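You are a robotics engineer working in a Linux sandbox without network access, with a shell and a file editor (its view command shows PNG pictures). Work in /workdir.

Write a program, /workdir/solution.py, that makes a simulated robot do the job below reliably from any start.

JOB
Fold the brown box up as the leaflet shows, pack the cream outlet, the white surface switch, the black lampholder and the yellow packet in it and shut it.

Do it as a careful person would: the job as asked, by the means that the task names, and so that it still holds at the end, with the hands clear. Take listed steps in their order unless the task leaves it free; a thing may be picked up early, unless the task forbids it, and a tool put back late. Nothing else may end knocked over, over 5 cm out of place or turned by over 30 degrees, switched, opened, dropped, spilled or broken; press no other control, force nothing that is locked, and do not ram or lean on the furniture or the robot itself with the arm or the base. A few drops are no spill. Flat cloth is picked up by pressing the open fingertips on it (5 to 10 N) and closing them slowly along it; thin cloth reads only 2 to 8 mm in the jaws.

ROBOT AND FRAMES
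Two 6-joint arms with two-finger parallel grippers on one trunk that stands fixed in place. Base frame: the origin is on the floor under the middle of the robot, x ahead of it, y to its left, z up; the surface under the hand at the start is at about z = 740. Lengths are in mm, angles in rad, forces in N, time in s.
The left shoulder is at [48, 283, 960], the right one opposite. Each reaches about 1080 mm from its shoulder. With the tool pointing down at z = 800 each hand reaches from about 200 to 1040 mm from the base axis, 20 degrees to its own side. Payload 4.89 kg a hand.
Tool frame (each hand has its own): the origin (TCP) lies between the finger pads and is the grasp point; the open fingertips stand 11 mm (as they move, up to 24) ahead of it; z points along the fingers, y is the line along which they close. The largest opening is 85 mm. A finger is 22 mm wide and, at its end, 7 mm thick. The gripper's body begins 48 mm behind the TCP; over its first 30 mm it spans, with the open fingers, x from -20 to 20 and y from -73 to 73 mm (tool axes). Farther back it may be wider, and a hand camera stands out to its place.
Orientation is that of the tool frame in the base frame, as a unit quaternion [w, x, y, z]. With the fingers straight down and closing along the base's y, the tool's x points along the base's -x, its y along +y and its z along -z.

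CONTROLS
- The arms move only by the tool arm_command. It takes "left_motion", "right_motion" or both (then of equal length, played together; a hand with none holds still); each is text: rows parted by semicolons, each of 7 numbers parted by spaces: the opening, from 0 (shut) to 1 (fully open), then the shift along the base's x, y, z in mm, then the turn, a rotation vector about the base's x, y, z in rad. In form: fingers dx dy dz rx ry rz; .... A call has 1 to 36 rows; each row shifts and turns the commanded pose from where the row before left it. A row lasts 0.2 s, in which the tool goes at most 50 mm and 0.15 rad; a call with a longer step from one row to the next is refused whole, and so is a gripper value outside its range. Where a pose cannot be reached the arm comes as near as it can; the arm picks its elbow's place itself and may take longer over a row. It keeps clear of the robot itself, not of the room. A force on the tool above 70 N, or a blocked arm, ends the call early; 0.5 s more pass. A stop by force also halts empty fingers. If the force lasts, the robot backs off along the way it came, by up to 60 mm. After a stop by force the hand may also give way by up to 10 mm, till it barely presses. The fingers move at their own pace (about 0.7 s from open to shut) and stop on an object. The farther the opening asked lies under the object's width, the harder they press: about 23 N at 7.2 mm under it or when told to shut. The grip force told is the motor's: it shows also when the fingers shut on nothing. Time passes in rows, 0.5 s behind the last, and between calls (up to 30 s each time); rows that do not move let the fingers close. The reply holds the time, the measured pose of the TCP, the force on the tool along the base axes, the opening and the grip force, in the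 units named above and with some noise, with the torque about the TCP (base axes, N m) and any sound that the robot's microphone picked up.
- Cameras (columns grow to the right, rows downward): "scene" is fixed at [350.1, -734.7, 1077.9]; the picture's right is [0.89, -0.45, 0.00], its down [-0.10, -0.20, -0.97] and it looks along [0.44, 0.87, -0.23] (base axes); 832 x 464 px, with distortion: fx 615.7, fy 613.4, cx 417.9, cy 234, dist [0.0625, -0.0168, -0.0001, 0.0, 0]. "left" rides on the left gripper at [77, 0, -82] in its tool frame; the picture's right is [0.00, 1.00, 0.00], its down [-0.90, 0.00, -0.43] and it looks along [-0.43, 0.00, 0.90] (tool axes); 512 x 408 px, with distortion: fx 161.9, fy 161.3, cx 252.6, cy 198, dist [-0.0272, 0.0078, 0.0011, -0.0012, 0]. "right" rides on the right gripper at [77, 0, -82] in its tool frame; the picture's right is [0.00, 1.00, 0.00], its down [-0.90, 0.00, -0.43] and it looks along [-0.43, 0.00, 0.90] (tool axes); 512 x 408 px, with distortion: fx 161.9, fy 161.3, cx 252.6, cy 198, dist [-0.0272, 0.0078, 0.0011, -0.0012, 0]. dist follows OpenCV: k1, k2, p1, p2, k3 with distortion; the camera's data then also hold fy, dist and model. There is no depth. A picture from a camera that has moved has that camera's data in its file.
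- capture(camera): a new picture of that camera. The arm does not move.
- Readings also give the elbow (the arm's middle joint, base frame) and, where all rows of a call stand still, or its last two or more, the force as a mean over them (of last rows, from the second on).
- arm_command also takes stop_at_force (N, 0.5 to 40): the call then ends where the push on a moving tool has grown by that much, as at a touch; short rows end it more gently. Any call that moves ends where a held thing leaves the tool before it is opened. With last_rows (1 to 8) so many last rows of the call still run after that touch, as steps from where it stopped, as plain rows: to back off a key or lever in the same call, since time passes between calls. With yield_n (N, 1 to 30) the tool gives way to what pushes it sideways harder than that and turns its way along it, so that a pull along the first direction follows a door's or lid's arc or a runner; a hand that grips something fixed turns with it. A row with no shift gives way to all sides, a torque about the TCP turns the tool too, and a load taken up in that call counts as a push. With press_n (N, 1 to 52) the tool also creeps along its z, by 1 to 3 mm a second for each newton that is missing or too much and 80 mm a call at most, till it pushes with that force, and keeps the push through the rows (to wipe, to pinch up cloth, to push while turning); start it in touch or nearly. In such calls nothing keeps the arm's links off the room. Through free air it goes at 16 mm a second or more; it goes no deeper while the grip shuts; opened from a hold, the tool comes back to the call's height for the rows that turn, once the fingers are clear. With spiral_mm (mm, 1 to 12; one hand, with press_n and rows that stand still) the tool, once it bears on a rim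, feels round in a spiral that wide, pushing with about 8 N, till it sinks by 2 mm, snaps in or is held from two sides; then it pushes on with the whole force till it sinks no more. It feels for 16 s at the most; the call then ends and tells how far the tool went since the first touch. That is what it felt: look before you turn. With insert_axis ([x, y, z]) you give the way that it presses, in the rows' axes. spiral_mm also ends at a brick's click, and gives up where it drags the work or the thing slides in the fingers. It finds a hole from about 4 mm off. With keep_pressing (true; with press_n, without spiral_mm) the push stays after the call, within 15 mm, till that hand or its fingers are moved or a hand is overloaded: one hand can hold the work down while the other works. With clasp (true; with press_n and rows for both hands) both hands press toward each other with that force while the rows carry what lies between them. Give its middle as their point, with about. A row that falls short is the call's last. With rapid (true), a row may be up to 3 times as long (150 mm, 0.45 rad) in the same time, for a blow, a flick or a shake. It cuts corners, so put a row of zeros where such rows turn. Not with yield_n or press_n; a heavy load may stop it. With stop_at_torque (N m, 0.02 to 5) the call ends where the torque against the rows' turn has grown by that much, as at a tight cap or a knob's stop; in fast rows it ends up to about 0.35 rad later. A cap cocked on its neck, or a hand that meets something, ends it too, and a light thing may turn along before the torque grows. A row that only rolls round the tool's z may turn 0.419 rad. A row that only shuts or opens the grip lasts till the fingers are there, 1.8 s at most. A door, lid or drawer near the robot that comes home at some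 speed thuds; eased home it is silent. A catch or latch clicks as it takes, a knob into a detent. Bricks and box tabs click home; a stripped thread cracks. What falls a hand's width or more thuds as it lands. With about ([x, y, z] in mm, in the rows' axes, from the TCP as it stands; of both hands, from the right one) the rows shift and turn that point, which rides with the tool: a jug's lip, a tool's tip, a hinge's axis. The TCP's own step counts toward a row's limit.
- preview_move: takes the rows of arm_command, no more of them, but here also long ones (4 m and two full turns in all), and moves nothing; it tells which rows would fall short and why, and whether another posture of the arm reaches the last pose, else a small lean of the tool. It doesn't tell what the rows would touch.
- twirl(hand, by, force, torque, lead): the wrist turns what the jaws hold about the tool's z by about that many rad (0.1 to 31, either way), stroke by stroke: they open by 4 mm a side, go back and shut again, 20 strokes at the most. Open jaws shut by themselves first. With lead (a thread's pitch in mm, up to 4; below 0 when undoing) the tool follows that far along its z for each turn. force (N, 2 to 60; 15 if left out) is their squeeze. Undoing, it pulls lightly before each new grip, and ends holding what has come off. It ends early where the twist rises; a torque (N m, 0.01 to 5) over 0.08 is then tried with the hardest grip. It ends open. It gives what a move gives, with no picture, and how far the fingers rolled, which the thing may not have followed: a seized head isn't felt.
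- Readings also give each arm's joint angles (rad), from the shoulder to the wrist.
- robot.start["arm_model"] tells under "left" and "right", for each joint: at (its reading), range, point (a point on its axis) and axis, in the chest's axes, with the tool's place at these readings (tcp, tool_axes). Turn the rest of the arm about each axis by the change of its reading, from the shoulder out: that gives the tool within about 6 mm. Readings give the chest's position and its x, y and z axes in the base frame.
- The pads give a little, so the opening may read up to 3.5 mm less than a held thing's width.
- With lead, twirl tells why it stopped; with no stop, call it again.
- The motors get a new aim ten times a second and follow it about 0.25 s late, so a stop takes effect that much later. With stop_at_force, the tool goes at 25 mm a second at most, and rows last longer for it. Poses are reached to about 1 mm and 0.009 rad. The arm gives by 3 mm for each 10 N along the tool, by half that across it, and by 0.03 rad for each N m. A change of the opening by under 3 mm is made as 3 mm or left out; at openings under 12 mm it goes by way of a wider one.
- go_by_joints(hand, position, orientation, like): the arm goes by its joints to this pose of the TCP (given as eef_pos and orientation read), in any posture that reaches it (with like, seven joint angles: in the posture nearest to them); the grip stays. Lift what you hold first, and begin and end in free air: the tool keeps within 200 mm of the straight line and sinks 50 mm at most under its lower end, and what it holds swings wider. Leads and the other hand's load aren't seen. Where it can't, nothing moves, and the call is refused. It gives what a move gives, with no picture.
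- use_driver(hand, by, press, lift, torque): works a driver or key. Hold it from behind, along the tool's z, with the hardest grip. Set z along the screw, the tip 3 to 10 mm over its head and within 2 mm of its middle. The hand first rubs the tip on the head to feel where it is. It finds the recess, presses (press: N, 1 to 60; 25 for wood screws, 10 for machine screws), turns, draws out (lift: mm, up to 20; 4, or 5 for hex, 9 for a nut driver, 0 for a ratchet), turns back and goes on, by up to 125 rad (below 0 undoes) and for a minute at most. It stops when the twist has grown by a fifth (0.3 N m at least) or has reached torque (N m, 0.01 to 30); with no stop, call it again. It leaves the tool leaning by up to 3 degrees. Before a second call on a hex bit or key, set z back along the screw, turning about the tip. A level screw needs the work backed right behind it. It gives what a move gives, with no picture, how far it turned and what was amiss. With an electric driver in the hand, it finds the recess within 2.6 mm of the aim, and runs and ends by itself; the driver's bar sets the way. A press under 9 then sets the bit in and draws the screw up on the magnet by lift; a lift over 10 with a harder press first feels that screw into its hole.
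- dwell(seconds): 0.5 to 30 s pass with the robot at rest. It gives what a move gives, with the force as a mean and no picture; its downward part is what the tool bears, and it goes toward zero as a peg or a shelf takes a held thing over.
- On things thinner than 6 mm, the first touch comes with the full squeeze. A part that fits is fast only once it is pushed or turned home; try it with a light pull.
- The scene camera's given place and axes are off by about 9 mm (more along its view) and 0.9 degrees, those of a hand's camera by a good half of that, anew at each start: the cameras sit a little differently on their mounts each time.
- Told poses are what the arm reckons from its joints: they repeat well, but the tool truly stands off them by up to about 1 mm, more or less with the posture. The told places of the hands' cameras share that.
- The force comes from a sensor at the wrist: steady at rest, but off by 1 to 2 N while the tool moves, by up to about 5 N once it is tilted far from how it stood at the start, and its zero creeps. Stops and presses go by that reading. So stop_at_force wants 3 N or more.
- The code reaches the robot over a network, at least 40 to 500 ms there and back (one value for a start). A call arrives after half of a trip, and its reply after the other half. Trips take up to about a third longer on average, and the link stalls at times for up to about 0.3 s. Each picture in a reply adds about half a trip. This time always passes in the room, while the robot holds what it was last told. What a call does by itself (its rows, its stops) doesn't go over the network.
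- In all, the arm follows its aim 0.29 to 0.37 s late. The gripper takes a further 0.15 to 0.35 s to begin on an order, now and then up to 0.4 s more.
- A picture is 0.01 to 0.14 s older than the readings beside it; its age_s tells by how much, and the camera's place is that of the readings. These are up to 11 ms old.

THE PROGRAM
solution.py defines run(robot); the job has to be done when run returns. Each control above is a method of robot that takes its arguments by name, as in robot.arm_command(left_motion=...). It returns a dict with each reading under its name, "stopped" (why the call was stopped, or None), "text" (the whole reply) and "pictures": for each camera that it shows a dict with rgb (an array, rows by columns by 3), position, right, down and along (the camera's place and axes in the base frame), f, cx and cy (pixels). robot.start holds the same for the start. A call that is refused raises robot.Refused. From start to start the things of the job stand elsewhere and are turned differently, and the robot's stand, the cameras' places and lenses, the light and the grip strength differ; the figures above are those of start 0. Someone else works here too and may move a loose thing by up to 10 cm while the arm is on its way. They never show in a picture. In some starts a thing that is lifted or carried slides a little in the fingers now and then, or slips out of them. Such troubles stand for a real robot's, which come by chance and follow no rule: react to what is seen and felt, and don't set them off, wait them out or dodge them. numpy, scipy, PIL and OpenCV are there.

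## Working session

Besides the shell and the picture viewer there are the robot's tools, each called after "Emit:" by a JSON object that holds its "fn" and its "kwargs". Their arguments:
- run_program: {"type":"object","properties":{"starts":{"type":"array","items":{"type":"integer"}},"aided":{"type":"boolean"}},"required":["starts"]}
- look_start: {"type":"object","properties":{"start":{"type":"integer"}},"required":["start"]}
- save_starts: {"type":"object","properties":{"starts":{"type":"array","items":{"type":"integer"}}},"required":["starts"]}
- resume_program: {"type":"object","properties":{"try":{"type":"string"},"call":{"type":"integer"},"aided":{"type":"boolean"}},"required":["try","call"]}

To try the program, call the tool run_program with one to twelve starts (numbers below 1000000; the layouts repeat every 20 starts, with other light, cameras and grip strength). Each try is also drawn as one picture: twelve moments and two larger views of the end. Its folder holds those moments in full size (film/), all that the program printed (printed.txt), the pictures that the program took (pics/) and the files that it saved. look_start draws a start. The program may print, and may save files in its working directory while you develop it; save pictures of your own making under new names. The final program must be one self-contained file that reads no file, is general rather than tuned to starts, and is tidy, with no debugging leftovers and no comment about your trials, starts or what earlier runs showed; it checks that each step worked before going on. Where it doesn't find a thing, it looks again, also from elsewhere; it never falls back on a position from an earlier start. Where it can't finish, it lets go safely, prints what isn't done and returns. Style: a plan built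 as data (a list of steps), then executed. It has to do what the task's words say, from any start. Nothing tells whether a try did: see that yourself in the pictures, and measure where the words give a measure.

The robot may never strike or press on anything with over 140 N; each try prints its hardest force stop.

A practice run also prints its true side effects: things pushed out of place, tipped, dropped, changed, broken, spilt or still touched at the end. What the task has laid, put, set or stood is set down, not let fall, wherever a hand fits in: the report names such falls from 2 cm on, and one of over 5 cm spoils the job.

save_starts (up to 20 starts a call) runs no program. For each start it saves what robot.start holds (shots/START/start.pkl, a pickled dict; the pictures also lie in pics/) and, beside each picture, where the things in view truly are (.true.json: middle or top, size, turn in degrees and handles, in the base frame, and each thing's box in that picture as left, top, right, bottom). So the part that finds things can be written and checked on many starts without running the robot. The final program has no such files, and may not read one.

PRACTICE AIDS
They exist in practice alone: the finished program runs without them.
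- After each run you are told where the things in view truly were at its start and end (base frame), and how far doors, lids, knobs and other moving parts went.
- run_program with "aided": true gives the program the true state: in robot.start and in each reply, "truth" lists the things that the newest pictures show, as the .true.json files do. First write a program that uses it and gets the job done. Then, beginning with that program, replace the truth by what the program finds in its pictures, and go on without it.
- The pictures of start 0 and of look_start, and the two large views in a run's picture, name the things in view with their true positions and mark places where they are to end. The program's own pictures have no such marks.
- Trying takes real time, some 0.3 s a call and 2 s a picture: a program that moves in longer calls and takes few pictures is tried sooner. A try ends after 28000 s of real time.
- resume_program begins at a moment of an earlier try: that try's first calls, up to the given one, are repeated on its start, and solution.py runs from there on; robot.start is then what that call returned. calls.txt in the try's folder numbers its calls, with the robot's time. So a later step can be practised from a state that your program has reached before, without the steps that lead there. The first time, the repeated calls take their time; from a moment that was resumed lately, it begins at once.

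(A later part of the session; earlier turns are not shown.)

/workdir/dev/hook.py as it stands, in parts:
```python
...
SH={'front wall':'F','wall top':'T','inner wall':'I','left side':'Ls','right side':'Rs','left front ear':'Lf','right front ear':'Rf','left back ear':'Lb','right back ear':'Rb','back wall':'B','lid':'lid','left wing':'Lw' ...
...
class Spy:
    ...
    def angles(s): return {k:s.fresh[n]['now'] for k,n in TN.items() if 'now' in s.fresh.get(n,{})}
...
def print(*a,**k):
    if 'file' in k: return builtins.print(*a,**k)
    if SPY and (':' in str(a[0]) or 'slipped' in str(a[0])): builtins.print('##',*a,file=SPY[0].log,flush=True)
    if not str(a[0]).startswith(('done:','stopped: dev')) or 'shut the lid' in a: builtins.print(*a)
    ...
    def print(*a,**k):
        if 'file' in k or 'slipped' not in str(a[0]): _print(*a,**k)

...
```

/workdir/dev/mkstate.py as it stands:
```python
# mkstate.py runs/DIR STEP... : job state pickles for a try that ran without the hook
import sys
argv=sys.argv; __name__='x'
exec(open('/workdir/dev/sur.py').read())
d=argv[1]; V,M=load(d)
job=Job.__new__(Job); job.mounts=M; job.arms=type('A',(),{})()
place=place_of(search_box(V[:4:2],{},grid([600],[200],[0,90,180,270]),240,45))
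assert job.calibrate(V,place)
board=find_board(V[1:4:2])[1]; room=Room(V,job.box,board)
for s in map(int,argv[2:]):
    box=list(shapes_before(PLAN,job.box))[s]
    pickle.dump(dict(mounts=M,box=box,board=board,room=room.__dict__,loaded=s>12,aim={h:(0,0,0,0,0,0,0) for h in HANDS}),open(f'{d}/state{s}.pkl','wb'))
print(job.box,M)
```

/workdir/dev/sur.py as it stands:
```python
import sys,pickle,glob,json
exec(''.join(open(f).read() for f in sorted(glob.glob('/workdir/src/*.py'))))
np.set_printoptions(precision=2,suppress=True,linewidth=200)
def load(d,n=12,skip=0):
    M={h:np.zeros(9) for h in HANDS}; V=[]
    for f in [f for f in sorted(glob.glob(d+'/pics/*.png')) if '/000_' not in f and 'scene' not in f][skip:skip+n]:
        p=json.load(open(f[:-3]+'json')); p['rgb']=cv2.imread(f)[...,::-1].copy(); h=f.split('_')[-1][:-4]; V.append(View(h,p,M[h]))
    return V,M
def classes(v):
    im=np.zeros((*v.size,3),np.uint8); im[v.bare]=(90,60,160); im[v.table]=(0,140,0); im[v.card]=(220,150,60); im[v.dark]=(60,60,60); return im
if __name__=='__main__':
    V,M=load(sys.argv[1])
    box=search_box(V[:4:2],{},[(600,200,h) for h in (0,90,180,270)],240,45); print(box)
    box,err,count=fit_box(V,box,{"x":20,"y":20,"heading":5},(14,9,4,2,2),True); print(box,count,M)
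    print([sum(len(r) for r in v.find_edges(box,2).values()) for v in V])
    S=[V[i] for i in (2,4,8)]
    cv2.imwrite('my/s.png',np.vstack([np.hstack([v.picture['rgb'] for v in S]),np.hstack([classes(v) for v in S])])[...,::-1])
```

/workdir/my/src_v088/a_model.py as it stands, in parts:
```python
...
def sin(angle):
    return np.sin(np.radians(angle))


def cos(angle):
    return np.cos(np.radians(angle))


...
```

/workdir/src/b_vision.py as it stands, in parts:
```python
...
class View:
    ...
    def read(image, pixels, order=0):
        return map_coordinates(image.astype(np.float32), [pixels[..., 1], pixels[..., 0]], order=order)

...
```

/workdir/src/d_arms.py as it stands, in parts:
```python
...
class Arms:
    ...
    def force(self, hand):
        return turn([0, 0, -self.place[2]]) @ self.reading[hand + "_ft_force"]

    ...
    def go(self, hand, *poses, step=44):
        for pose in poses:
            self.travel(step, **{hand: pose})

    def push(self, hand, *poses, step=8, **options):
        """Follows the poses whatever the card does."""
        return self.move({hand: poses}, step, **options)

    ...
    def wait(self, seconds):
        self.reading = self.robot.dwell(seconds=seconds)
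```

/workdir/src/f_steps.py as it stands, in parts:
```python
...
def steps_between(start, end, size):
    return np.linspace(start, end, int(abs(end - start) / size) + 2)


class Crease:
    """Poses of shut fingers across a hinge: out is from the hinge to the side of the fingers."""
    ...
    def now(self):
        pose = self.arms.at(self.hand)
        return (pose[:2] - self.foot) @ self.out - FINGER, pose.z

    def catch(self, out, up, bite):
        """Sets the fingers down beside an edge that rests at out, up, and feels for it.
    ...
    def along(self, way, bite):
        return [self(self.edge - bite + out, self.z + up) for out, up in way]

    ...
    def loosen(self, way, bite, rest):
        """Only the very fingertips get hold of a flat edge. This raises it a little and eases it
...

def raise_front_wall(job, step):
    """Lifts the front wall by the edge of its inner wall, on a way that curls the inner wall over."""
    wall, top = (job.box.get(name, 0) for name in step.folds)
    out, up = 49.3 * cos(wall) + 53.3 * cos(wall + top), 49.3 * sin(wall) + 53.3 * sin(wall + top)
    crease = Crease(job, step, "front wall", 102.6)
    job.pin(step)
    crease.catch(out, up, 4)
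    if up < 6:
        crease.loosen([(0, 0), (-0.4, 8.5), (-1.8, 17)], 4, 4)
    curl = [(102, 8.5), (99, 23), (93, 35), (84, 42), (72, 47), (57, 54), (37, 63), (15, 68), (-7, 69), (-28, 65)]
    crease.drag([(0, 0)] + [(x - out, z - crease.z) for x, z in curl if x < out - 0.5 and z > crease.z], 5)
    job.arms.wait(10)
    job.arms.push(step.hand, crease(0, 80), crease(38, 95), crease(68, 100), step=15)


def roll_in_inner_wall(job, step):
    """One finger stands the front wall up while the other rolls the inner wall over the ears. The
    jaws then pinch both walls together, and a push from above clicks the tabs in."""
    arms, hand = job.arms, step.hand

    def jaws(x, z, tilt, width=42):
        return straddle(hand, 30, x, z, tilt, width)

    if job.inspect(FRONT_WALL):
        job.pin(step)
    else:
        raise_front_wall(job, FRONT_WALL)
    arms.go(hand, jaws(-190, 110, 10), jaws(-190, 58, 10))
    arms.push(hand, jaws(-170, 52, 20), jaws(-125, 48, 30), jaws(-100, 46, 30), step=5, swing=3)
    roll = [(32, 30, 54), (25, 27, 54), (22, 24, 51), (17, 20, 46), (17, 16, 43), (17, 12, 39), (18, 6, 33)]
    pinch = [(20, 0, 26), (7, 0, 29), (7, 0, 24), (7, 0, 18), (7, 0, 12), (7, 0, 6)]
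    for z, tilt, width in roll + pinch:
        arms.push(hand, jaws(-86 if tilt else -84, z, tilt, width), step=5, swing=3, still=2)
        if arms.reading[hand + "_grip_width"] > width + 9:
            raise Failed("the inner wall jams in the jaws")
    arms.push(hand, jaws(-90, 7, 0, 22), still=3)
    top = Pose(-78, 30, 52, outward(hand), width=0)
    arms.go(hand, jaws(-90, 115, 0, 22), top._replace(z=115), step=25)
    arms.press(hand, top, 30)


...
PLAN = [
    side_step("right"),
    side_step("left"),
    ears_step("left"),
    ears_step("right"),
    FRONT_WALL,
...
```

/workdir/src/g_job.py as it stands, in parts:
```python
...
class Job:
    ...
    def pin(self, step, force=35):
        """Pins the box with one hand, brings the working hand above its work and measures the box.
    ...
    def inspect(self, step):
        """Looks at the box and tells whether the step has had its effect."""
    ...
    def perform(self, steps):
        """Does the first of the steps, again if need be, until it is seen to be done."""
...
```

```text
done: pack the white surface switch
done: pack the black lampholder
done: pack the yellow packet
done: shut the lid

start 608: the program ran to its end; ended at 1494 s after 638 calls; force stops 0; side effects: none; picture: runs/091_start608/film.png
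truly, at the start (base frame, mm): brown box middle [671.0, 130.0, 741.0], turned -100.0 degrees; cream outlet middle [648.0, -156.0, 765.0], turned -49.0 degrees; brown box inside top [672.0, 130.0, 743.0], turned -100.0 degrees; white surface switch middle [708.0, -226.0, 763.0], turned -49.0 degrees; black lampholder middle [569.0, -226.0, 766.0], turned -49.0 degrees; yellow packet middle [629.0, -295.0, 761.0], turned -49.0 degrees; brown box left side middle [691.0, 244.0, 741.0], turned to 0.0 degrees (shut 90.0, open 0.0); brown box front wall middle [566.0, 149.0, 741.0], turned to -0.0 degrees (shut 90.0, open 0.0); brown box left front ear middle [586.0, 263.0, 741.0], turned to -0.0 degrees (shut 90.0, open 0.0); brown box back wall middle [775.0, 111.0, 741.0], turned to -0.0 degrees (shut 90.0, open 0.0); brown box left back ear middle [795.0, 225.0, 741.0], turned to 0.0 degrees (shut 90.0, open 0.0); brown box wall top middle [539.0, 154.0, 741.0], turned to -0.0 degrees (shut 90.0, open 0.0); brown box inner wall middle [512.0, 159.0, 741.0], turned to -0.0 degrees (shut 90.0, open 0.0); white face plate middle [740.0, -595.0, 757.0], turned -90.0 degrees; brown box right side middle [650.0, 16.0, 741.0], turned to 0.0 degrees (shut 90.0, open 0.0); small black board middle [640.0, -223.0, 745.0], turned -49.0 degrees
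truly, at the end (base frame, mm): brown box middle [571.0, 21.0, 741.0], turned -75.0 degrees; brown box right lid wing middle [597.0, -61.0, 771.0], turned to 92.8 degrees (shut 90.0, open 0.0); brown box left lid wing middle [551.0, 106.0, 771.0], turned to 89.7 degrees (shut 90.0, open 0.0); brown box right side middle [595.0, -67.0, 766.0], turned to 89.2 degrees (shut 90.0, open 0.0); brown box left side middle [547.0, 110.0, 766.0], turned to 89.2 degrees (shut 90.0, open 0.0); brown box wall top middle [495.0, 1.0, 791.0], turned to 89.3 degrees (shut 90.0, open 0.0); brown box lid middle [577.0, 23.0, 790.0], turned to 91.4 degrees (shut 90.0, open 0.0); small black board middle [640.0, -223.0, 745.0], turned -49.0 degrees; brown box lid flap middle [503.0, 3.0, 770.0], turned to 88.6 degrees (shut 90.0, open 0.0); brown box inner wall middle [499.0, 2.0, 766.0], turned to 89.9 degrees (shut 90.0, open 0.0); brown box front wall middle [492.0, 0.0, 766.0], turned to 89.4 degrees (shut 90.0, open 0.0); brown box back wall middle [650.0, 43.0, 766.0], turned to 88.9 degrees (shut 90.0, open 0.0)
truly, parts that move: brown box left side turns from 90 (shut) to 0 (open) degrees: 0 at the start, 0 to 134.6 on the way, 89.2 at the end; brown box front wall turns from 90 (shut) to 0 (open) degrees: -0 at the start, -0 to 92 on the way, 89.4 at the end; brown box left front ear turns from 90 (shut) to 0 (open) degrees: -0 at the start, -0.8 to 155.8 on the way, 89.6 at the end; brown box back wall turns from 90 (shut) to 0 (open) degrees: -0 at the start, -0 to 90.5 on the way, 88.9 at the end; brown box left back ear turns from 90 (shut) to 0 (open) degrees: 0 at the start, -0.7 to 155.2 on the way, 89.5 at the end; brown box wall top turns from 90 (shut) to 0 (open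) degrees: -0 at the start, -0 to 96.6 on the way, 89.3 at the end; brown box inner wall turns from 90 (shut) to 0 (open) degrees: -0 at the start, -0 to 108.7 on the way, 89.9 at the end; brown box right side turns from 90 (shut) to 0 (open) degrees: 0 at the start, 0 to 133.5 on the way, 89.2 at the end
done: raise the right side
done: raise the left side
done: turn in the left ears
done: turn in the right ears
done: raise the front wall
done: roll in the inner wall
done: raise the back wall
done: lay the lid down
done: fold the flap
done: fold the left wing
done: fold the right wing
done: stand the lid up
done: pack the cream outlet
done: pack the white surface switch
done: pack the black lampholder
done: pack the yellow packet
done: shut the lid
```

View /workdir/runs/091_start604/film.png

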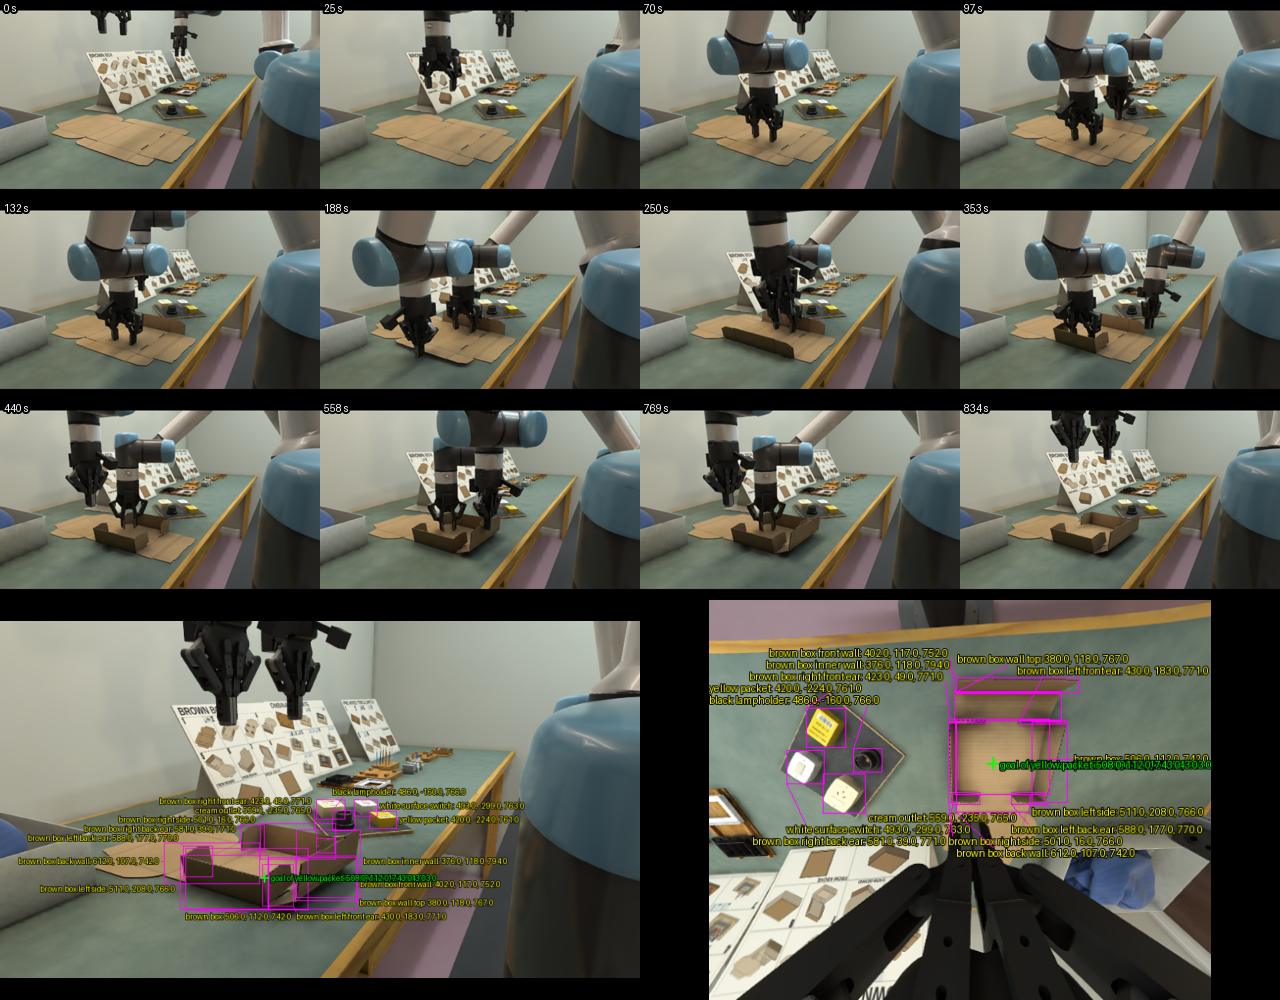

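```bash
cd /workdir; cp -r src my/src_v091; cp solution.py my/solution_v091.py; ls runs/091_start604; ls runs/091_start604/pics | grep png | tr '\n' ' '; sed -n 195,335p runs/091_start604/calls.txt | cut -c1-200
```

```text
calls.txt
film
film.png
pics
printed.txt
solution.py
000_left.png 000_right.png 000_scene.png 003_left.png 004_right.png 007_left.png 008_right.png 012_left.png 015_left.png 018_left.png 020_left.png 024_right.png 027_right.png 030_right.png 032_right.png 044_left.png 045_right.png 075_left.png 076_right.png 078_left.png 079_right.png 088_left.png 089_right.png 116_left.png 117_right.png 119_left.png 120_right.png 130_left.png 131_right.png 160_left.png 161_right.png 163_left.png 164_right.png 173_left.png 174_right.png 203_left.png 204_right.png 206_left.png 207_right.png 217_left.png 218_right.png 242_left.png 243_right.png 245_left.png 246_right.png 256_left.png 257_right.png 276_left.png 277_right.png 279_left.png 280_right.png 290_left.png 291_right.png 309_left.png 310_right.png 312_left.png 313_right.png 323_left.png 324_right.png 342_left.png 343_right.png 345_left.png 346_right.png 356_left.png 357_right.png 375_left.png 376_right.png 378_left.png 379_right.png 195 501.9 s arm_command
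196 503.6 s arm_command
197 506.8 s arm_command
198 508.2 s arm_command
199 509.5 s arm_command
200 511.2 s arm_command
201 516.8 s arm_command
202 517.0 s capture
203 517.4 s capture
204 519.1 s arm_command
205 519.3 s capture
206 519.7 s capture
207 529.0 s arm_command
208 530.8 s arm_command
209 532.3 s arm_command
210 535.5 s arm_command
211 538.0 s arm_command
212 540.8 s arm_command
213 544.1 s arm_command
214 545.9 s arm_command
215 546.1 s capture
216 546.5 s capture
217 548.5 s arm_command
218 551.9 s arm_command
219 553.8 s arm_command
220 555.4 s arm_command
221 557.9 s arm_command
222 560.0 s arm_command
223 565.3 s arm_command
224 576.1 s dwell
225 578.9 s arm_command
226 580.2 s arm_command
227 581.9 s arm_command
228 585.0 s arm_command
229 586.5 s arm_command
230 587.6 s arm_command
231 589.4 s arm_command
232 595.0 s arm_command
233 595.2 s capture
234 595.5 s capture
235 597.2 s arm_command
236 597.4 s capture
237 597.8 s capture
238 607.2 s arm_command
239 608.9 s arm_command
240 610.5 s arm_command
241 613.6 s arm_command
242 616.1 s arm_command
243 618.3 s arm_command
244 621.3 s arm_command
245 623.1 s arm_command
246 623.3 s capture
247 623.7 s capture
248 625.5 s arm_command
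249 628.9 s arm_command
250 630.9 s arm_command
251 632.5 s arm_command
252 635.0 s arm_command
253 637.1 s arm_command
254 642.6 s arm_command
255 653.3 s dwell
256 656.1 s arm_command
257 657.5 s arm_command
258 659.2 s arm_command
259 661.3 s arm_command
260 662.8 s arm_command
261 663.9 s arm_command
262 665.6 s arm_command
263 671.2 s arm_command
264 671.5 s capture
265 671.8 s capture
266 673.5 s arm_command
267 673.8 s capture
268 674.1 s capture
269 683.4 s arm_command
270 685.1 s arm_command
271 686.8 s arm_command
272 689.9 s arm_command
273 692.4 s arm_command
274 695.3 s arm_command
275 697.6 s arm_command
276 699.3 s arm_command
277 699.6 s capture
278 699.9 s capture
279 701.9 s arm_command
280 705.2 s arm_command
281 707.1 s arm_command
282 708.7 s arm_command
283 711.3 s arm_command
284 713.4 s arm_command
285 718.7 s arm_command
286 729.5 s dwell
287 732.2 s arm_command
288 733.7 s arm_command
289 735.4 s arm_command
290 737.5 s arm_command
291 739.1 s arm_command
292 740.2 s arm_command
293 741.9 s arm_command
294 747.6 s arm_command
295 747.9 s capture
296 748.2 s capture
297 749.8 s arm_command
298 750.0 s capture
299 750.4 s capture
300 759.7 s arm_command
301 761.5 s arm_command
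302 763.0 s arm_command
303 766.2 s arm_command
304 768.7 s arm_command
305 770.9 s arm_command
306 774.0 s arm_command
307 775.8 s arm_command
308 776.0 s capture
309 776.3 s capture
310 778.2 s arm_command
311 781.5 s arm_command
312 783.5 s arm_command
313 785.0 s arm_command
314 787.5 s arm_command
315 789.7 s arm_command
316 795.0 s arm_command
317 805.7 s dwell
318 808.5 s arm_command
319 809.8 s arm_command
320 811.5 s arm_command
321 813.7 s arm_command
322 815.2 s arm_command
323 816.3 s arm_command
324 818.0 s arm_command
325 823.6 s arm_command
326 823.8 s capture
327 824.2 s capture
328 825.8 s arm_command
329 826.0 s capture
330 826.4 s capture
331 832.3 s arm_command
332 834.1 s arm_command
```

```bash
cd /workdir && cat dev/hook.py dev/xb.sh; grep -n capture runs/091_start604/calls.txt | sed -n 30,44p; ls runs/091_start604/film
```

```text
# ======================= development only =======================
import pickle, time
np.set_printoptions(precision=1, suppress=True, linewidth=200)
SH={'front wall':'F','wall top':'T','inner wall':'I','left side':'Ls','right side':'Rs','left front ear':'Lf','right front ear':'Rf','left back ear':'Lb','right back ear':'Rb','back wall':'B','lid':'lid','left wing':'Lw','right wing':'Rw','flap':'fl','bottom':'tip'}
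TN={k:'brown box '+k.replace(' wing',' lid wing').replace('flap','lid flap') for k in SH}
class Spy:
    def __init__(s,r): s.r=r; s.start=r.start; s.Refused=r.Refused; s.n=DEV.get('call',0); s.T={}; s.fresh={}; s.log=open('trace.txt','w'); s.job=None; s.la={}; s.note(r.start); s.t=0
    def note(s,r):
        s.fresh={t['name']:t for t in r.get('truth',[])}; s.T.update(s.fresh)
    def angles(s): return {k:s.fresh[n]['now'] for k,n in TN.items() if 'now' in s.fresh.get(n,{})}
    def place(s):
        T=s.fresh
        if 'brown box' not in T: return None
        t=T['brown box']; a=t['yaw']+90; A=[a]; C=[]
        for n,k in (('front wall',1),('back wall',-1)):
            if 'brown box '+n in T: x=T['brown box '+n]['axis']; A.append(a+wrap(np.degrees(np.arctan2(-k*x[0],k*x[1]))-a))
        a=np.mean([x for x in A if abs(x-a)<2])
        if 'brown box back wall' in T and t['tilt']>1: return np.array([*(np.array(T['brown box back wall']['pivot'][:2])-lay((81.5,0),(0,0,a))),wrap(a)])
        C=[t['centre'][:2]]+[np.array(T['brown box '+n]['pivot'][:2])-lay(p,(0,0,a)) for n,p in {'front wall':(-81.7,0),'back wall':(81.5,0),'left side':(0,91.4),'right side':(0,-91.4)}.items() if 'brown box '+n in T]
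        return np.array([*np.mean(C,0),wrap(a)])
    def say(s,*a): print(*a); print(*a,file=s.log,flush=True)
    def quiet(s,*a): print(*a,file=s.log,flush=True)
    def __getattr__(s,name):
        def call(**kw):
            r=getattr(s.r,name)(**kw); s.n+=1; s.note(r)
            if name!='capture':
                s.t=r['time_s']; A=s.job.arms; old=A.reading; A.reading=r; o=f"{s.n} {s.t:.0f}s "+' '.join(k for k in kw if 'motion' not in k)
                for h in HANDS:
                    if h+'_motion' in kw or name=='dwell':
                        p=A.at(h); f=np.array(r[h+'_ft_force'],float); f[:2]=lay(f[:2],(0,0,-A.place[2]))
                        o+=f" {h[0]}({p.x:.0f},{p.y:.0f},{p.z:.1f} r{p.roll:.0f} l{p.lean_x:.0f},{p.lean_y:.0f} w{r[h+'_grip_width']:.0f}) f{np.round(f).astype(int).tolist()}".replace(', ',',')
                    elif np.linalg.norm(r[h+'_ft_force'])>5: o+=f" [{h[0]}{np.linalg.norm(r[h+'_ft_force']):.0f}]"
                A.reading=old
                o+=' '+' '.join(f'{SH[k]}{v:.0f}' for k,v in s.angles().items() if abs(v)>1.5 and abs(v-s.la.get(k,0))>1.5); s.la={**s.la,**{k:v for k,v in s.angles().items() if abs(v-s.la.get(k,0))>1.5}}
                print(o,'STOP' if r['stopped'] else '',file=s.log,flush=True)
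                for l in r['text'].split('\n'):
                    if not l.startswith(('stops so','time_s','left_','right_','chest','left joints','right joints','stopped')): (s.quiet if 'click' in l else s.say)(f'  {s.n}>',l[:190])
            return r
        return call
LOOKS=[]
_locate=Job.locate
def locate(self,views,box,hinges=()):
    S=self.robot; rec=dict(n=S.n,views=[(v.hand,v.picture,v.mount.copy()) for v in views],box=dict(box),hinges=list(hinges),place=S.place(),angles=S.angles()); LOOKS.append(rec)
    pickle.dump(rec,open(f'look{S.n:04d}.pkl','wb')); t=time.time()
    b=_locate(self,views,box,hinges); p=S.place(); A=S.angles()
    if b is None: S.say(f'  {S.n} locate none'); return b
    o=f"  {S.n} at {place_of(b)} moved {place_of(b)-place_of(box)}"+(f" err {place_of(b)-p}" if p is not None else '')+' '+' '.join(f"{SH[k]}{b[k]:.0f}"+(f"/{A[k]:.0f}" if k in A else '') for k in b if k in SH and (k in hinges or abs(b[k]-A.get(k,b[k]))>5))+f' c{conflict(views,b):.3f} {time.time()-t:.0f}s'
    print(o,file=S.log,flush=True)
    return b
Job.locate=locate
def _note(self,tag):
    S=self.robot; S.capture(camera='scene'); print('  note',tag,' '.join(f'{SH[k]}{v:.0f}' for k,v in S.angles().items() if k in ('back wall','lid','flap')),file=S.log,flush=True)
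Job.note=_note
_spot=spot_item
def spot_item(view,item,near,within):
    S=SPY[0]; r=_spot(view,item,near,within); t=S.T.get(item.name)
    pickle.dump(dict(view=(view.hand,view.picture,view.mount.copy()),item=item.name,near=np.array(near),within=within,truth={i.name:S.T.get(i.name) for i in ITEMS}),open(f'spot{S.n:04d}_{len(SPY)}.pkl','wb')); SPY.append(0)
    o=f'  {S.n} spot {item.name[:5]} '+('none' if r is None else f'{np.array(r[:4])}')
    if r and t: o+=f" err {np.array([r.x-t['centre'][0],r.y-t['centre'][1],wrap(r.roll-t['yaw']-90,item.period)])}"
    print(o,file=S.log,flush=True); return r
SPY=[]
_perform=Job.perform
def perform(self,steps):
    S=self.robot; i=len(PLAN)-len(steps); self.arms.wait(0.5)
    pickle.dump({k:(v.__dict__ if k=='room' else v) for k,v in self.__dict__.items() if k not in('robot','arms','homes')}|{'aim':{h:tuple(p) for h,p in self.arms.aim.items()}},open(f'state{i}.pkl','wb'))
    S.quiet(f"[{i}] call {S.n} {S.t:.0f}s margin {self.room.step_margin(steps[0],self.box,self.arms.place):.0f}")
    if i>=DEV.get('until',99): raise Failed('dev end')
    _perform(self,steps)
Job.perform=perform
_survey=Job.survey
def survey(self):
    self.robot.job=self
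    if 'state' in DEV:
        d=pickle.load(open(DEV['state'],'rb')); room=Room.__new__(Room); room.__dict__.update(d.pop('room')); aim=d.pop('aim')
        self.__dict__.update(d,room=room); self.arms.aim={h:Pose(*p) for h,p in aim.items()}; self.keep(self.box); self.arms.sync(*HANDS)
        if self.robot.start.get('truth') is not None: self.robot.capture(camera='scene')
    else:
        _survey(self); p=self.robot.place(); print('survey',self.arms.place,'err',None if p is None else self.arms.place-p,'edge',self.room.edge,'board',self.board)
Job.survey=survey
import builtins
def print(*a,**k):
    if 'file' in k: return builtins.print(*a,**k)
    if SPY and (':' in str(a[0]) or 'slipped' in str(a[0])): builtins.print('##',*a,file=SPY[0].log,flush=True)
    if not str(a[0]).startswith(('done:','stopped: dev')) or 'shut the lid' in a: builtins.print(*a)
_run=run
def run(robot):
    global PLAN
    FULL=PLAN
    class Part(list):
        def __iter__(s): return iter(FULL[DEV.get('first',0):])
    PLAN=Part(FULL); SPY.append(Spy(robot)); _run(SPY[0])

if DEV.get('drop'):
    _move=Arms.move; DROPPED=set(); RNG=[]
    def move(self,paths,step,swing=7.5,still=0,carrying=False,**o):
        if carrying and step==25 and paths['right'][0].width not in DROPPED and paths['right'][0].width in [i.width-i.squeeze for i in ITEMS if i.period>1 or DEV['drop']>50]:
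            if not RNG: RNG.append(np.random.default_rng(DEV['drop']))
            goal=paths['right'][0]; DROPPED.add(goal.width)
            way=[p[0] for p in self.fill_in(paths,[[self.in_base('right',goal)]],step,swing)]
            y0=RNG[0].uniform(-115,-75); k=int(np.argmin([abs(self.from_base(p).y-y0) for p in way]))
            way=way[:k]+[p._replace(width=p.width+22) for p in (way[k:]+way[-1:]*4)[:4]]
            while way:
                part,way=way[:36],way[36:]
                self.reading=self.robot.arm_command(right_motion=';'.join(self.row('right',p) for p in part))
            self.sync('right'); S=self.robot; S.capture(camera='right')
            it=[i for i in ITEMS if goal.width+i.squeeze in (i.width,i.length)][0]; t=S.fresh.get(it.name)
            S.say('drop',it.name[:6],round(y0),t and (np.round(self.from_base(Pose(*t['centre']))[:3]),t['tilt']))
            return True
        return _move(self,paths,step,swing,still,carrying,**o)
    Arms.move=move
    _perform2=Job.perform
    def perform2(self,steps):
        try: _perform2(self,steps)
        except Failed as e:
            if not steps[0].item: raise
            self.robot.say('GAVE UP',steps[0].name)
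    Job.perform=perform2
    _print=print
    def print(*a,**k):
        if 'file' in k or 'slipped' not in str(a[0]): _print(*a,**k)

if DEV.get('cross'):
    _take=take; CROSSED=set(); _touch=Arms.touch
    def take(arms,hand,item,grasp):
        if item.name in CROSSED: return _take(arms,hand,item,grasp)
        CROSSED.add(item.name); n=[0]
        def touch(self,*a,**k):
            n[0]+=1
            return True if n[0]<3 else _touch(self,*a,**k)
        Arms.touch=touch
        try: return _take(arms,hand,item,grasp)
        finally: Arms.touch=_touch

if DEV.get('catch'):
    _push=Arms.push; CATCH=[(8,3),(12,3),(12,6)][DEV['catch']-1:DEV['catch']]
    def push(self,hand,*poses,**o):
        if CATCH and o.get('swing')==3 and o.get('stop_at_force')==CATCH[0][0]:
            _push(self,hand,*poses[:CATCH.pop(0)[1]],**o); return True
        return _push(self,hand,*poses,**o)
    Arms.push=push
#!/bin/bash
# xb.sh TRY STEP CALL FILE : experiment FILE (defines exp(job, step)) from call CALL of TRY, with the job state of STEP
cd /workdir; d=$(ls -d runs/$1*)
cat src/*.py > solution.py
echo "DEV=dict(first=$2,call=$3,state='/workdir/$d/state$2.pkl')" >> solution.py; cat dev/hook.py >> solution.py
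cat >> solution.py <<EOT
def run(robot):
    S=Spy(robot); SPY.append(S); job=Job(S); job.survey()
    for h in HANDS: job.arms.aim[h]=job.arms.aim[h]._replace(width=float(np.clip(robot.start[h+'_grip_width'],0,85)) if robot.start[h+'_grip_width']>2 else 0)
    job.arms.sync(*HANDS); job.robot.capture(camera='scene'); p=S.place()
    if p is not None: job.keep(job.box|dict(zip(PLACE,p)))
    print('place',job.arms.place)
    try: exp(job,PLAN[$2])
    except Failed as e: print('failed',e)
EOT
cat $4 >> solution.py
python -c "exec(open('solution.py').read())"; echo resume $d call $3
132:132 322.6 s capture
140:140 347.1 s capture
141:141 347.6 s capture
166:166 417.1 s capture
167:167 417.5 s capture
169:169 419.4 s capture
170:170 419.8 s capture
179:179 449.9 s capture
180:180 450.3 s capture
202:202 517.0 s capture
203:203 517.4 s capture
205:205 519.3 s capture
206:206 519.7 s capture
215:215 546.1 s capture
216:216 546.5 s capture
00_0s.png
01_25s.png
02_70s.png
03_97s.png
04_132s.png
05_188s.png
06_250s.png
07_353s.png
08_440s.png
09_558s.png
10_769s.png
11_834s.png
```

```bash
cd /workdir && python dev/mkstate.py runs/091_start604 4 && cat > dev/e_604.py <<'E'
_drag=Crease.drag
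def drag(self, way, bite, still=4):
    if len(way)<4 or still!=4: return _drag(self,way,bite,still)
    poses = self.along(way, bite)
    self.arms.push(self.hand, poses[0], step=1.5, still=2)
    for p in poses[1:]:
        self.arms.push(self.hand, p, step=5); self.arms.robot.capture(camera='scene')
        S=self.arms.robot; print(np.array(self.now()),self.arms.force('left'),self.arms.force('right'),{SH[k]:round(v) for k,v in S.angles().items() if k in ('front wall','wall top','inner wall','left side','left front ear')},S.place())
    return True
Crease.drag=drag
def exp(job,step):
    step.action(job,step); print(job.inspect(step),job.box)
E
dev/xb.sh 091_start604 4 170 dev/e_604.py
```

```text
{'x': np.float64(495.15849830944865), 'y': np.float64(105.45841009597851), 'heading': np.float64(-3.488265124013983)} {'left': array([ 1.38,  0.9 , -2.63,  0.03, -0.08, -0.34,  0.09,  0.2 , -0.09]), 'right': array([-7.29,  0.6 , 13.73, -0.2 , -0.09,  0.09, -0.09, -0.2 ,  0.09])}
resume runs/091_start604 call 170
```

Emit:
{"fn": "resume_program", "kwargs": {"try": "091_start604", "call": 170, "aided": true}}

```text
start 604: the program ran to its end; ended at 522 s after 56 calls; force stops 0; side effects: none; picture: runs/092_start604/film.png
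truly, at the start (base frame, mm): brown box middle [495.0, 105.0, 741.0], turned -93.0 degrees; cream outlet middle [559.0, -235.0, 765.0], turned -136.0 degrees; brown box inside top [497.0, 105.0, 743.0], turned -93.0 degrees; white surface switch middle [493.0, -299.0, 763.0], turned -136.0 degrees; black lampholder middle [486.0, -160.0, 766.0], turned -136.0 degrees; yellow packet middle [420.0, -224.0, 761.0], turned -136.0 degrees; white face plate middle [590.0, -595.0, 757.0], turned -90.0 degrees; black module frame middle [710.0, -595.0, 761.0], turned -90.0 degrees; brown box back wall middle [602.0, 99.0, 741.0], turned to -0.0 degrees (shut 90.0, open 0.0); brown box left side middle [502.0, 221.0, 741.0], turned to 0.0 degrees (shut 90.0, open 0.0); brown box left back ear middle [608.0, 215.0, 741.0], turned to 0.0 degrees (shut 90.0, open 0.0); card box leaflet middle [819.0, -262.0, 873.0], turned -85.0 degrees; brown box right side middle [488.0, -11.0, 741.0], turned to 0.0 degrees (shut 90.0, open 0.0); brown box right back ear middle [594.0, -17.0, 741.0], turned to 0.0 degrees (shut 90.0, open 0.0); brown box front wall middle [389.0, 112.0, 741.0], turned to -0.0 degrees (shut 90.0, open 0.0); brown box lid middle [702.0, 93.0, 741.0], turned to -0.0 degrees (shut 90.0, open 0.0)
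truly, at the end (base frame, mm): brown box middle [501.0, 109.0, 742.0], turned -93.0 degrees; cream outlet middle [559.0, -235.0, 765.0], turned -136.0 degrees; brown box inside top [503.0, 109.0, 743.0], turned -93.0 degrees; white surface switch middle [493.0, -299.0, 763.0], turned -136.0 degrees; black lampholder middle [486.0, -160.0, 766.0], turned -136.0 degrees; yellow packet middle [420.0, -224.0, 761.0], turned -136.0 degrees; brown box left side middle [506.0, 205.0, 766.0], turned to 80.2 degrees (shut 90.0, open 0.0); brown box right side middle [496.0, 13.0, 766.0], turned to 79.1 degrees (shut 90.0, open 0.0); brown box right front ear middle [418.0, 46.0, 771.0], turned to 88.2 degrees (shut 90.0, open 0.0); brown box left front ear middle [425.0, 180.0, 771.0], turned to 87.8 degrees (shut 90.0, open 0.0); brown box left back ear middle [583.0, 173.0, 770.0], turned to 88.8 degrees (shut 90.0, open 0.0); brown box right back ear middle [576.0, 36.0, 771.0], turned to 89.4 degrees (shut 90.0, open 0.0); brown box front wall middle [395.0, 115.0, 747.0], turned to 12.2 degrees (shut 90.0, open 0.0); brown box inner wall middle [356.0, 117.0, 778.0], turned to 3.3 degrees (shut 90.0, open 0.0); brown box wall top middle [370.0, 116.0, 755.0], turned to 43.6 degrees (shut 90.0, open 0.0); brown box back wall middle [607.0, 103.0, 742.0], turned to 0.0 degrees (shut 90.0, open 0.0)
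truly, parts that move: brown box back wall turns from 90 (shut) to 0 (open) degrees: -0 at the start, -0 to -0 on the way, 0 at the end; brown box left side turns from 90 (shut) to 0 (open) degrees: 0 at the start, 0 to 134.5 on the way, 80.2 at the end; brown box left back ear turns from 90 (shut) to 0 (open) degrees: 0 at the start, -0.7 to 157.2 on the way, 88.8 at the end; brown box right side turns from 90 (shut) to 0 (open) degrees: 0 at the start, 0 to 132.9 on the way, 79.1 at the end; brown box right back ear turns from 90 (shut) to 0 (open) degrees: 0 at the start, 0 to 158.2 on the way, 89.4 at the end; brown box front wall turns from 90 (shut) to 0 (open) degrees: -0 at the start, -0 to 32.3 on the way, 12.2 at the end; brown box lid turns from 90 (shut) to 0 (open) degrees: -0 at the start, -0 to -0 on the way, -0 at the end; brown box left front ear turns from 90 (shut) to 0 (open) degrees: -0 at the start, -0.7 to 154.5 on the way, 87.8 at the end
place [498.8 107.6  -3.3]
[100.    7.9] [-7.8  0.3 -0.4] [-1.1 -3.3 33.8] {'F': 4, 'T': 2, 'I': 2, 'Ls': 80, 'Lf': 88} [500.8 108.6  -3.3]
[96.4 22.7] [-9.3  2.7  1.1] [-0.8 -3.4 34. ] {'F': 7, 'T': 8, 'I': 7, 'Ls': 80, 'Lf': 88} [501.2 108.6  -3.3]
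[91.  34.7] [-9.9  2.8  1.9] [-0.3 -3.5 33.8] {'F': 9, 'T': 13, 'I': 12, 'Ls': 80, 'Lf': 88} [501.2 108.6  -3.3]
[80.5 42.2] [-8.1  1.8  3.5] [-0.2 -3.8 33.7] {'F': 3, 'T': 35, 'I': 15, 'Ls': 80, 'Lf': 88} [501.2 108.6  -3.3]
[67.9 47.4] [-4.6  0.7  2.2] [-0.2 -3.7 33.9] {'F': 2, 'T': 52, 'I': 15, 'Ls': 80, 'Lf': 88} [501.6 108.8  -3.3]
[52.6 54.3] [-3.5 -0.5  1. ] [-0.3 -3.4 33.8] {'F': 7, 'T': 64, 'I': 15, 'Ls': 80, 'Lf': 88} [501.6 108.8  -3.3]
[32.5 62.7] [-3.4 -1.2 -0.3] [-0.2 -3.6 33.9] {'F': 18, 'T': 74, 'I': 15, 'Ls': 80, 'Lf': 88} [501.8 108.8  -3.3]
[10.7 68. ] [-3.4  0.   0.9] [-0.  -3.4 33.9] {'F': 32, 'T': 81, 'I': 14, 'Ls': 80, 'Lf': 88} [501.8 108.8  -3.3]
[-12.1  69.5] [-0.4 -0.1 -0.3] [-0.2 -3.6 33.7] {'F': 12, 'T': 44, 'I': 3, 'Ls': 80, 'Lf': 88} [501.8 109.2  -3.3]
[-33.4  65.2] [-0.3 -0.4  0. ] [-0.2 -3.2 34. ] {'F': 12, 'T': 44, 'I': 3, 'Ls': 80, 'Lf': 88} [501.8 109.2  -2.9]
False {'x': np.float64(501.16847159492255), 'y': np.float64(108.7824649690094), 'heading': np.float64(-3.1236910047270587), 'right side': 80, 'left side': 80, 'left front ear': 88, 'left back ear': 88, 'right front ear': 88, 'right back ear': 88, 'front wall': np.float64(11.747480523351042), 'wall top': np.float64(47.788431476898396)}
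```

```bash
cd /workdir && cat > dev/e_604.py <<'E'
_drag=Crease.drag
def drag(self, way, bite, still=4):
    if len(way)<4 or still!=4: return _drag(self,way,bite,still)
    poses = self.along(way, bite)
    self.arms.push(self.hand, poses[0], step=1.5, still=2)
    for p in poses[1:]:
        self.arms.push(self.hand, p, step=5); self.arms.robot.capture(camera='scene')
        S=self.arms.robot; A=S.angles(); F,T,I=(A.get(k,0) for k in ('front wall','wall top','inner wall'))
        a=[F,F+T,F+T+I]; e=np.array([cos(a),sin(a)])@(49.3,6.5,46.7)+(0,1.35)
        print(np.array(self.now()),'edge',e,self.arms.force('left'),np.array([F,T,I]))
    return True
Crease.drag=drag
def exp(job,step):
    print(job.inspect(step),[round(job.box[k]) for k in step.folds])
    step.action(job,step); print(job.inspect(step),[round(job.box[k]) for k in step.folds])
E
dev/xb.sh 091_start604 4 206 dev/e_604.py; grep -h -A32 '^\[4\]' runs/087_start449/trace.txt | tail -22 | cut -c1-150;  for f in runs/0[78]*/trace.txt; do awk '/^\[4\]/{p=1} /^\[5\]/{p=0} p && / at / && /F[0-9]+\//{for(i=1;i<=NF;i++) if($i ~ /^[FT]-?[0-9]/) printf "%s ",$i; printf "| "} END{}' $f; echo; done | grep . | sort | tr '\n' ';'
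```

```text
resume runs/091_start604 call 206
197 434s stop_at_force l(-198,18,9.5 r0 l-0,0 w0) f[0,0,0] [r36]  
198 436s  l(-199,18,2.9 r0 l-0,0 w0) f[0,0,0] [r36]  
199 438s  l(-198,18,-4.5 r0 l-0,0 w0) f[0,0,0] [r36]  
200 442s  l(-195,18,-5.0 r0 l0,-0 w0) f[-12,1,2] [r35]  
201 443s  l(-194,18,-5.0 r0 l0,-0 w0) f[-12,1,2] [r35]  
202 446s  l(-192,19,11.6 r0 l0,-0 w0) f[-11,2,0] [r35] F4 T6 I5 
203 449s  l(-197,18,-0.7 r0 l-0,0 w0) f[0,0,0] [r35]  
204 450s  l(-197,19,-3.6 r0 l-0,0 w0) f[0,0,0] [r35]  
205 452s  l(-194,19,-4.8 r0 l0,0 w0) f[-11,2,0] [r35]  
206 460s  l(-71,19,68.1 r0 l-0,0 w0) f[-2,-1,1] [r35] F65 T80 I9 
207 462s  l(-58,18,65.9 r0 l-0,-0 w0) f[-1,1,1] [r35] F77 T77 Lf97 Rf103 
208 472s seconds l(-58,18,65.9 r0 l-0,-0 w0) f[-1,1,1] r(47,-29,2.5 r135 l-0,-0 w31) f[0,-4,34]  
209 475s  l(-159,18,100.6 r0 l-0,0 w0) f[0,0,-1] [r34] F43 T43 Lf88 Rf88 
210 476s  l(-160,18,129.9 r0 l-0,0 w0) f[-1,0,-1] [r35]  
211 478s  l(-159,120,130.5 r0 l-0,0 w0) f[0,0,-1] [r34]  
212 479s  l(55,120,128.8 r0 l0,-0 w0) f[0,0,-1] [r34]  
213 480s  r(45,-31,82.5 r135 l0,-0 w29) f[-1,0,0]  STOP
214 482s  r(46,-28,130.0 r135 l0,-0 w29) f[-1,-1,0]  
215 484s  r(47,-120,129.8 r135 l-0,-1 w29) f[-1,0,0]  
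216 489s  r(54,-120,130.2 r0 l-0,-0 w0) f[0,0,0]  
219 491s  l(-10,80,130.8 r0 l0,-0 w0) f[0,0,-1] r(-10,-80,129.9 r0 l-0,0 w0) f[0,0,0]  
  221 at [581.3 178.2 -18.8] moved [ 1.6 -0.7  0. ] err [-0.2 -1.1 -0. ] F43/43 T45/43 c0.000 4s
F25/25 T47/45 | F35/35 T47/45 | ;F41/41 T46/44 | ;F42/41 T40/45 | ;F42/41 T46/45 | ;F42/41 T46/46 | ;F42/42 T46/44 | ;F43/42 T45/44 | ;F43/42 T45/45 | ;F43/43 T44/43 | ;F43/43 T45/43 | ;F43/44 T44/42 | ;F44/42 T37/44 | ;F44/42 T43/44 | ;F44/43 T43/42 | ;F44/44 T43/40 | ;F44/44 T44/42 | ;F44/44 T44/42 | ;F44/45 T44/40 | ;F44/45 T44/41 | ;F45/44 T42/41 | ;F45/44 T42/41 | ;F45/44 T43/41 | ;F45/45 T42/41 | ;
```

Emit:
{"fn": "resume_program", "kwargs": {"try": "091_start604", "call": 206, "aided": true}}

```text
start 604: the program ran to its end; ended at 611 s after 49 calls; force stops 0; side effects: none; picture: runs/093_start604/film.png
truly, at the start (base frame, mm): brown box middle [495.0, 105.0, 741.0], turned -93.0 degrees; cream outlet middle [559.0, -235.0, 765.0], turned -136.0 degrees; brown box inside top [497.0, 105.0, 743.0], turned -93.0 degrees; white surface switch middle [493.0, -299.0, 763.0], turned -136.0 degrees; black lampholder middle [486.0, -160.0, 766.0], turned -136.0 degrees; yellow packet middle [420.0, -224.0, 761.0], turned -136.0 degrees; white face plate middle [590.0, -595.0, 757.0], turned -90.0 degrees; black module frame middle [710.0, -595.0, 761.0], turned -90.0 degrees; brown box back wall middle [602.0, 99.0, 741.0], turned to -0.0 degrees (shut 90.0, open 0.0); brown box left side middle [502.0, 221.0, 741.0], turned to 0.0 degrees (shut 90.0, open 0.0); brown box left back ear middle [608.0, 215.0, 741.0], turned to 0.0 degrees (shut 90.0, open 0.0); card box leaflet middle [819.0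, -262.0, 873.0], turned -85.0 degrees; brown box right side middle [488.0, -11.0, 741.0], turned to 0.0 degrees (shut 90.0, open 0.0); brown box right back ear middle [594.0, -17.0, 741.0], turned to 0.0 degrees (shut 90.0, open 0.0); brown box front wall middle [389.0, 112.0, 741.0], turned to -0.0 degrees (shut 90.0, open 0.0); brown box lid middle [702.0, 93.0, 741.0], turned to -0.0 degrees (shut 90.0, open 0.0)
truly, at the end (base frame, mm): brown box middle [503.0, 110.0, 742.0], turned -93.0 degrees; cream outlet middle [559.0, -235.0, 765.0], turned -136.0 degrees; brown box inside top [505.0, 110.0, 743.0], turned -93.0 degrees; white surface switch middle [493.0, -299.0, 763.0], turned -136.0 degrees; black lampholder middle [486.0, -160.0, 766.0], turned -136.0 degrees; yellow packet middle [420.0, -224.0, 761.0], turned -136.0 degrees; brown box left side middle [509.0, 205.0, 766.0], turned to 80.2 degrees (shut 90.0, open 0.0); brown box right side middle [497.0, 14.0, 766.0], turned to 79.1 degrees (shut 90.0, open 0.0); brown box right front ear middle [420.0, 47.0, 771.0], turned to 88.2 degrees (shut 90.0, open 0.0); brown box left front ear middle [428.0, 181.0, 771.0], turned to 87.8 degrees (shut 90.0, open 0.0); brown box right back ear middle [577.0, 36.0, 771.0], turned to 89.4 degrees (shut 90.0, open 0.0); brown box left back ear middle [586.0, 174.0, 770.0], turned to 88.8 degrees (shut 90.0, open 0.0); brown box inner wall middle [372.0, 117.0, 793.0], turned to 0.4 degrees (shut 90.0, open 0.0); brown box front wall middle [399.0, 116.0, 752.0], turned to 24.9 degrees (shut 90.0, open 0.0); brown box wall top middle [377.0, 117.0, 766.0], turned to 55.6 degrees (shut 90.0, open 0.0); brown box back wall middle [609.0, 104.0, 742.0], turned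 to 0.0 degrees (shut 90.0, open 0.0)
truly, parts that move: brown box back wall turns from 90 (shut) to 0 (open) degrees: -0 at the start, -0 to -0 on the way, 0 at the end; brown box left side turns from 90 (shut) to 0 (open) degrees: 0 at the start, 0 to 80.2 on the way, 80.2 at the end; brown box left back ear turns from 90 (shut) to 0 (open) degrees: 0 at the start, 0 to 88.8 on the way, 88.8 at the end; brown box right side turns from 90 (shut) to 0 (open) degrees: 0 at the start, 0 to 79.2 on the way, 79.1 at the end; brown box right back ear turns from 90 (shut) to 0 (open) degrees: 0 at the start, 0 to 89.5 on the way, 89.4 at the end; brown box front wall turns from 90 (shut) to 0 (open) degrees: -0 at the start, -0 to 52.7 on the way, 24.9 at the end; brown box lid turns from 90 (shut) to 0 (open) degrees: -0 at the start, -0 to -0 on the way, -0 at the end; brown box right front ear turns from 90 (shut) to 0 (open) degrees: 88.3 at the start, 88.2 to 88.3 on the way, 88.2 at the end
place [501.2 109.4  -2.9]
False [24, 56]
[27.2 63.4] edge [21.7 76.3] [-2.   0.4  0.9] [31.6 77.7  3.6]
[ 5.8 68. ] edge [-3.5 77.6] [-2.4 -0.3  0.3] [48.8 80.4  3.9]
[-16.7  69.6] edge [-15.5  68.2] [-1.9 -0.4  0.9] [52.7 90.6  6.1]
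[-37.6  65.4] edge [53.2 74.6] [-0.9 -0.1 -0.2] [24.9 55.6  0.4]
False [25, 57]
```

```bash
cd /workdir && python - <<'E'
p='src/f_steps.py'; s=open(p).read()
a=s.index('def raise_front_wall'); b=s.index('def roll_in_inner_wall')
s=s[:a]+'''def raise_front_wall(job, step):
    """Lifts the front wall by the edge of its inner wall, on a way that curls the inner wall over.
    If that stands already but the wall lags behind, the fingers push lower down, where they cannot slip off."""
    arms, hand = job.arms, step.hand
    wall, top = (job.box.get(name, 0) for name in step.folds)
    out, up = 49.3 * cos(wall) + 53.3 * cos(wall + top), 49.3 * sin(wall) + 53.3 * sin(wall + top)
    curl = [(102, 8.5), (99, 23), (93, 35), (84, 42), (72, 47), (57, 54), (37, 63), (15, 68), (-7, 69), (-28, 65)]
    crease = Crease(job, step, "front wall", 102.6)
    job.pin(step)
    if up > 60 and top > wall:
        arms.go(hand, crease(out + 20, 100), crease(out + 20, 38), step=20)
        arms.push(hand, *[crease(57 * cos(a), 57 * sin(a)) for a in steps_between(45, 98, 10)], step=5)
    else:
        crease.catch(out, up, 4)
        if up < 6:
            crease.loosen([(0, 0), (-0.4, 8.5), (-1.8, 17)], 4, 4)
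        crease.drag([(0, 0)] + [(x - out, z - crease.z) for x, z in curl if x < out - 0.5 and z > crease.z], 5)
    arms.wait(10)
    arms.push(hand, crease(0, 80), crease(38, 95), crease(68, 100), step=15)


'''+s[b:]
open(p,'w').write(s)
E
cat > dev/e_604.py <<'E'
def exp(job,step):
    print(job.inspect(step),[round(job.box[k]) for k in step.folds])
    job.perform(PLAN[4:]); job.perform(PLAN[5:])
E
dev/xb.sh 091_start604 4 206 dev/e_604.py
```

```text
resume runs/091_start604 call 206
```

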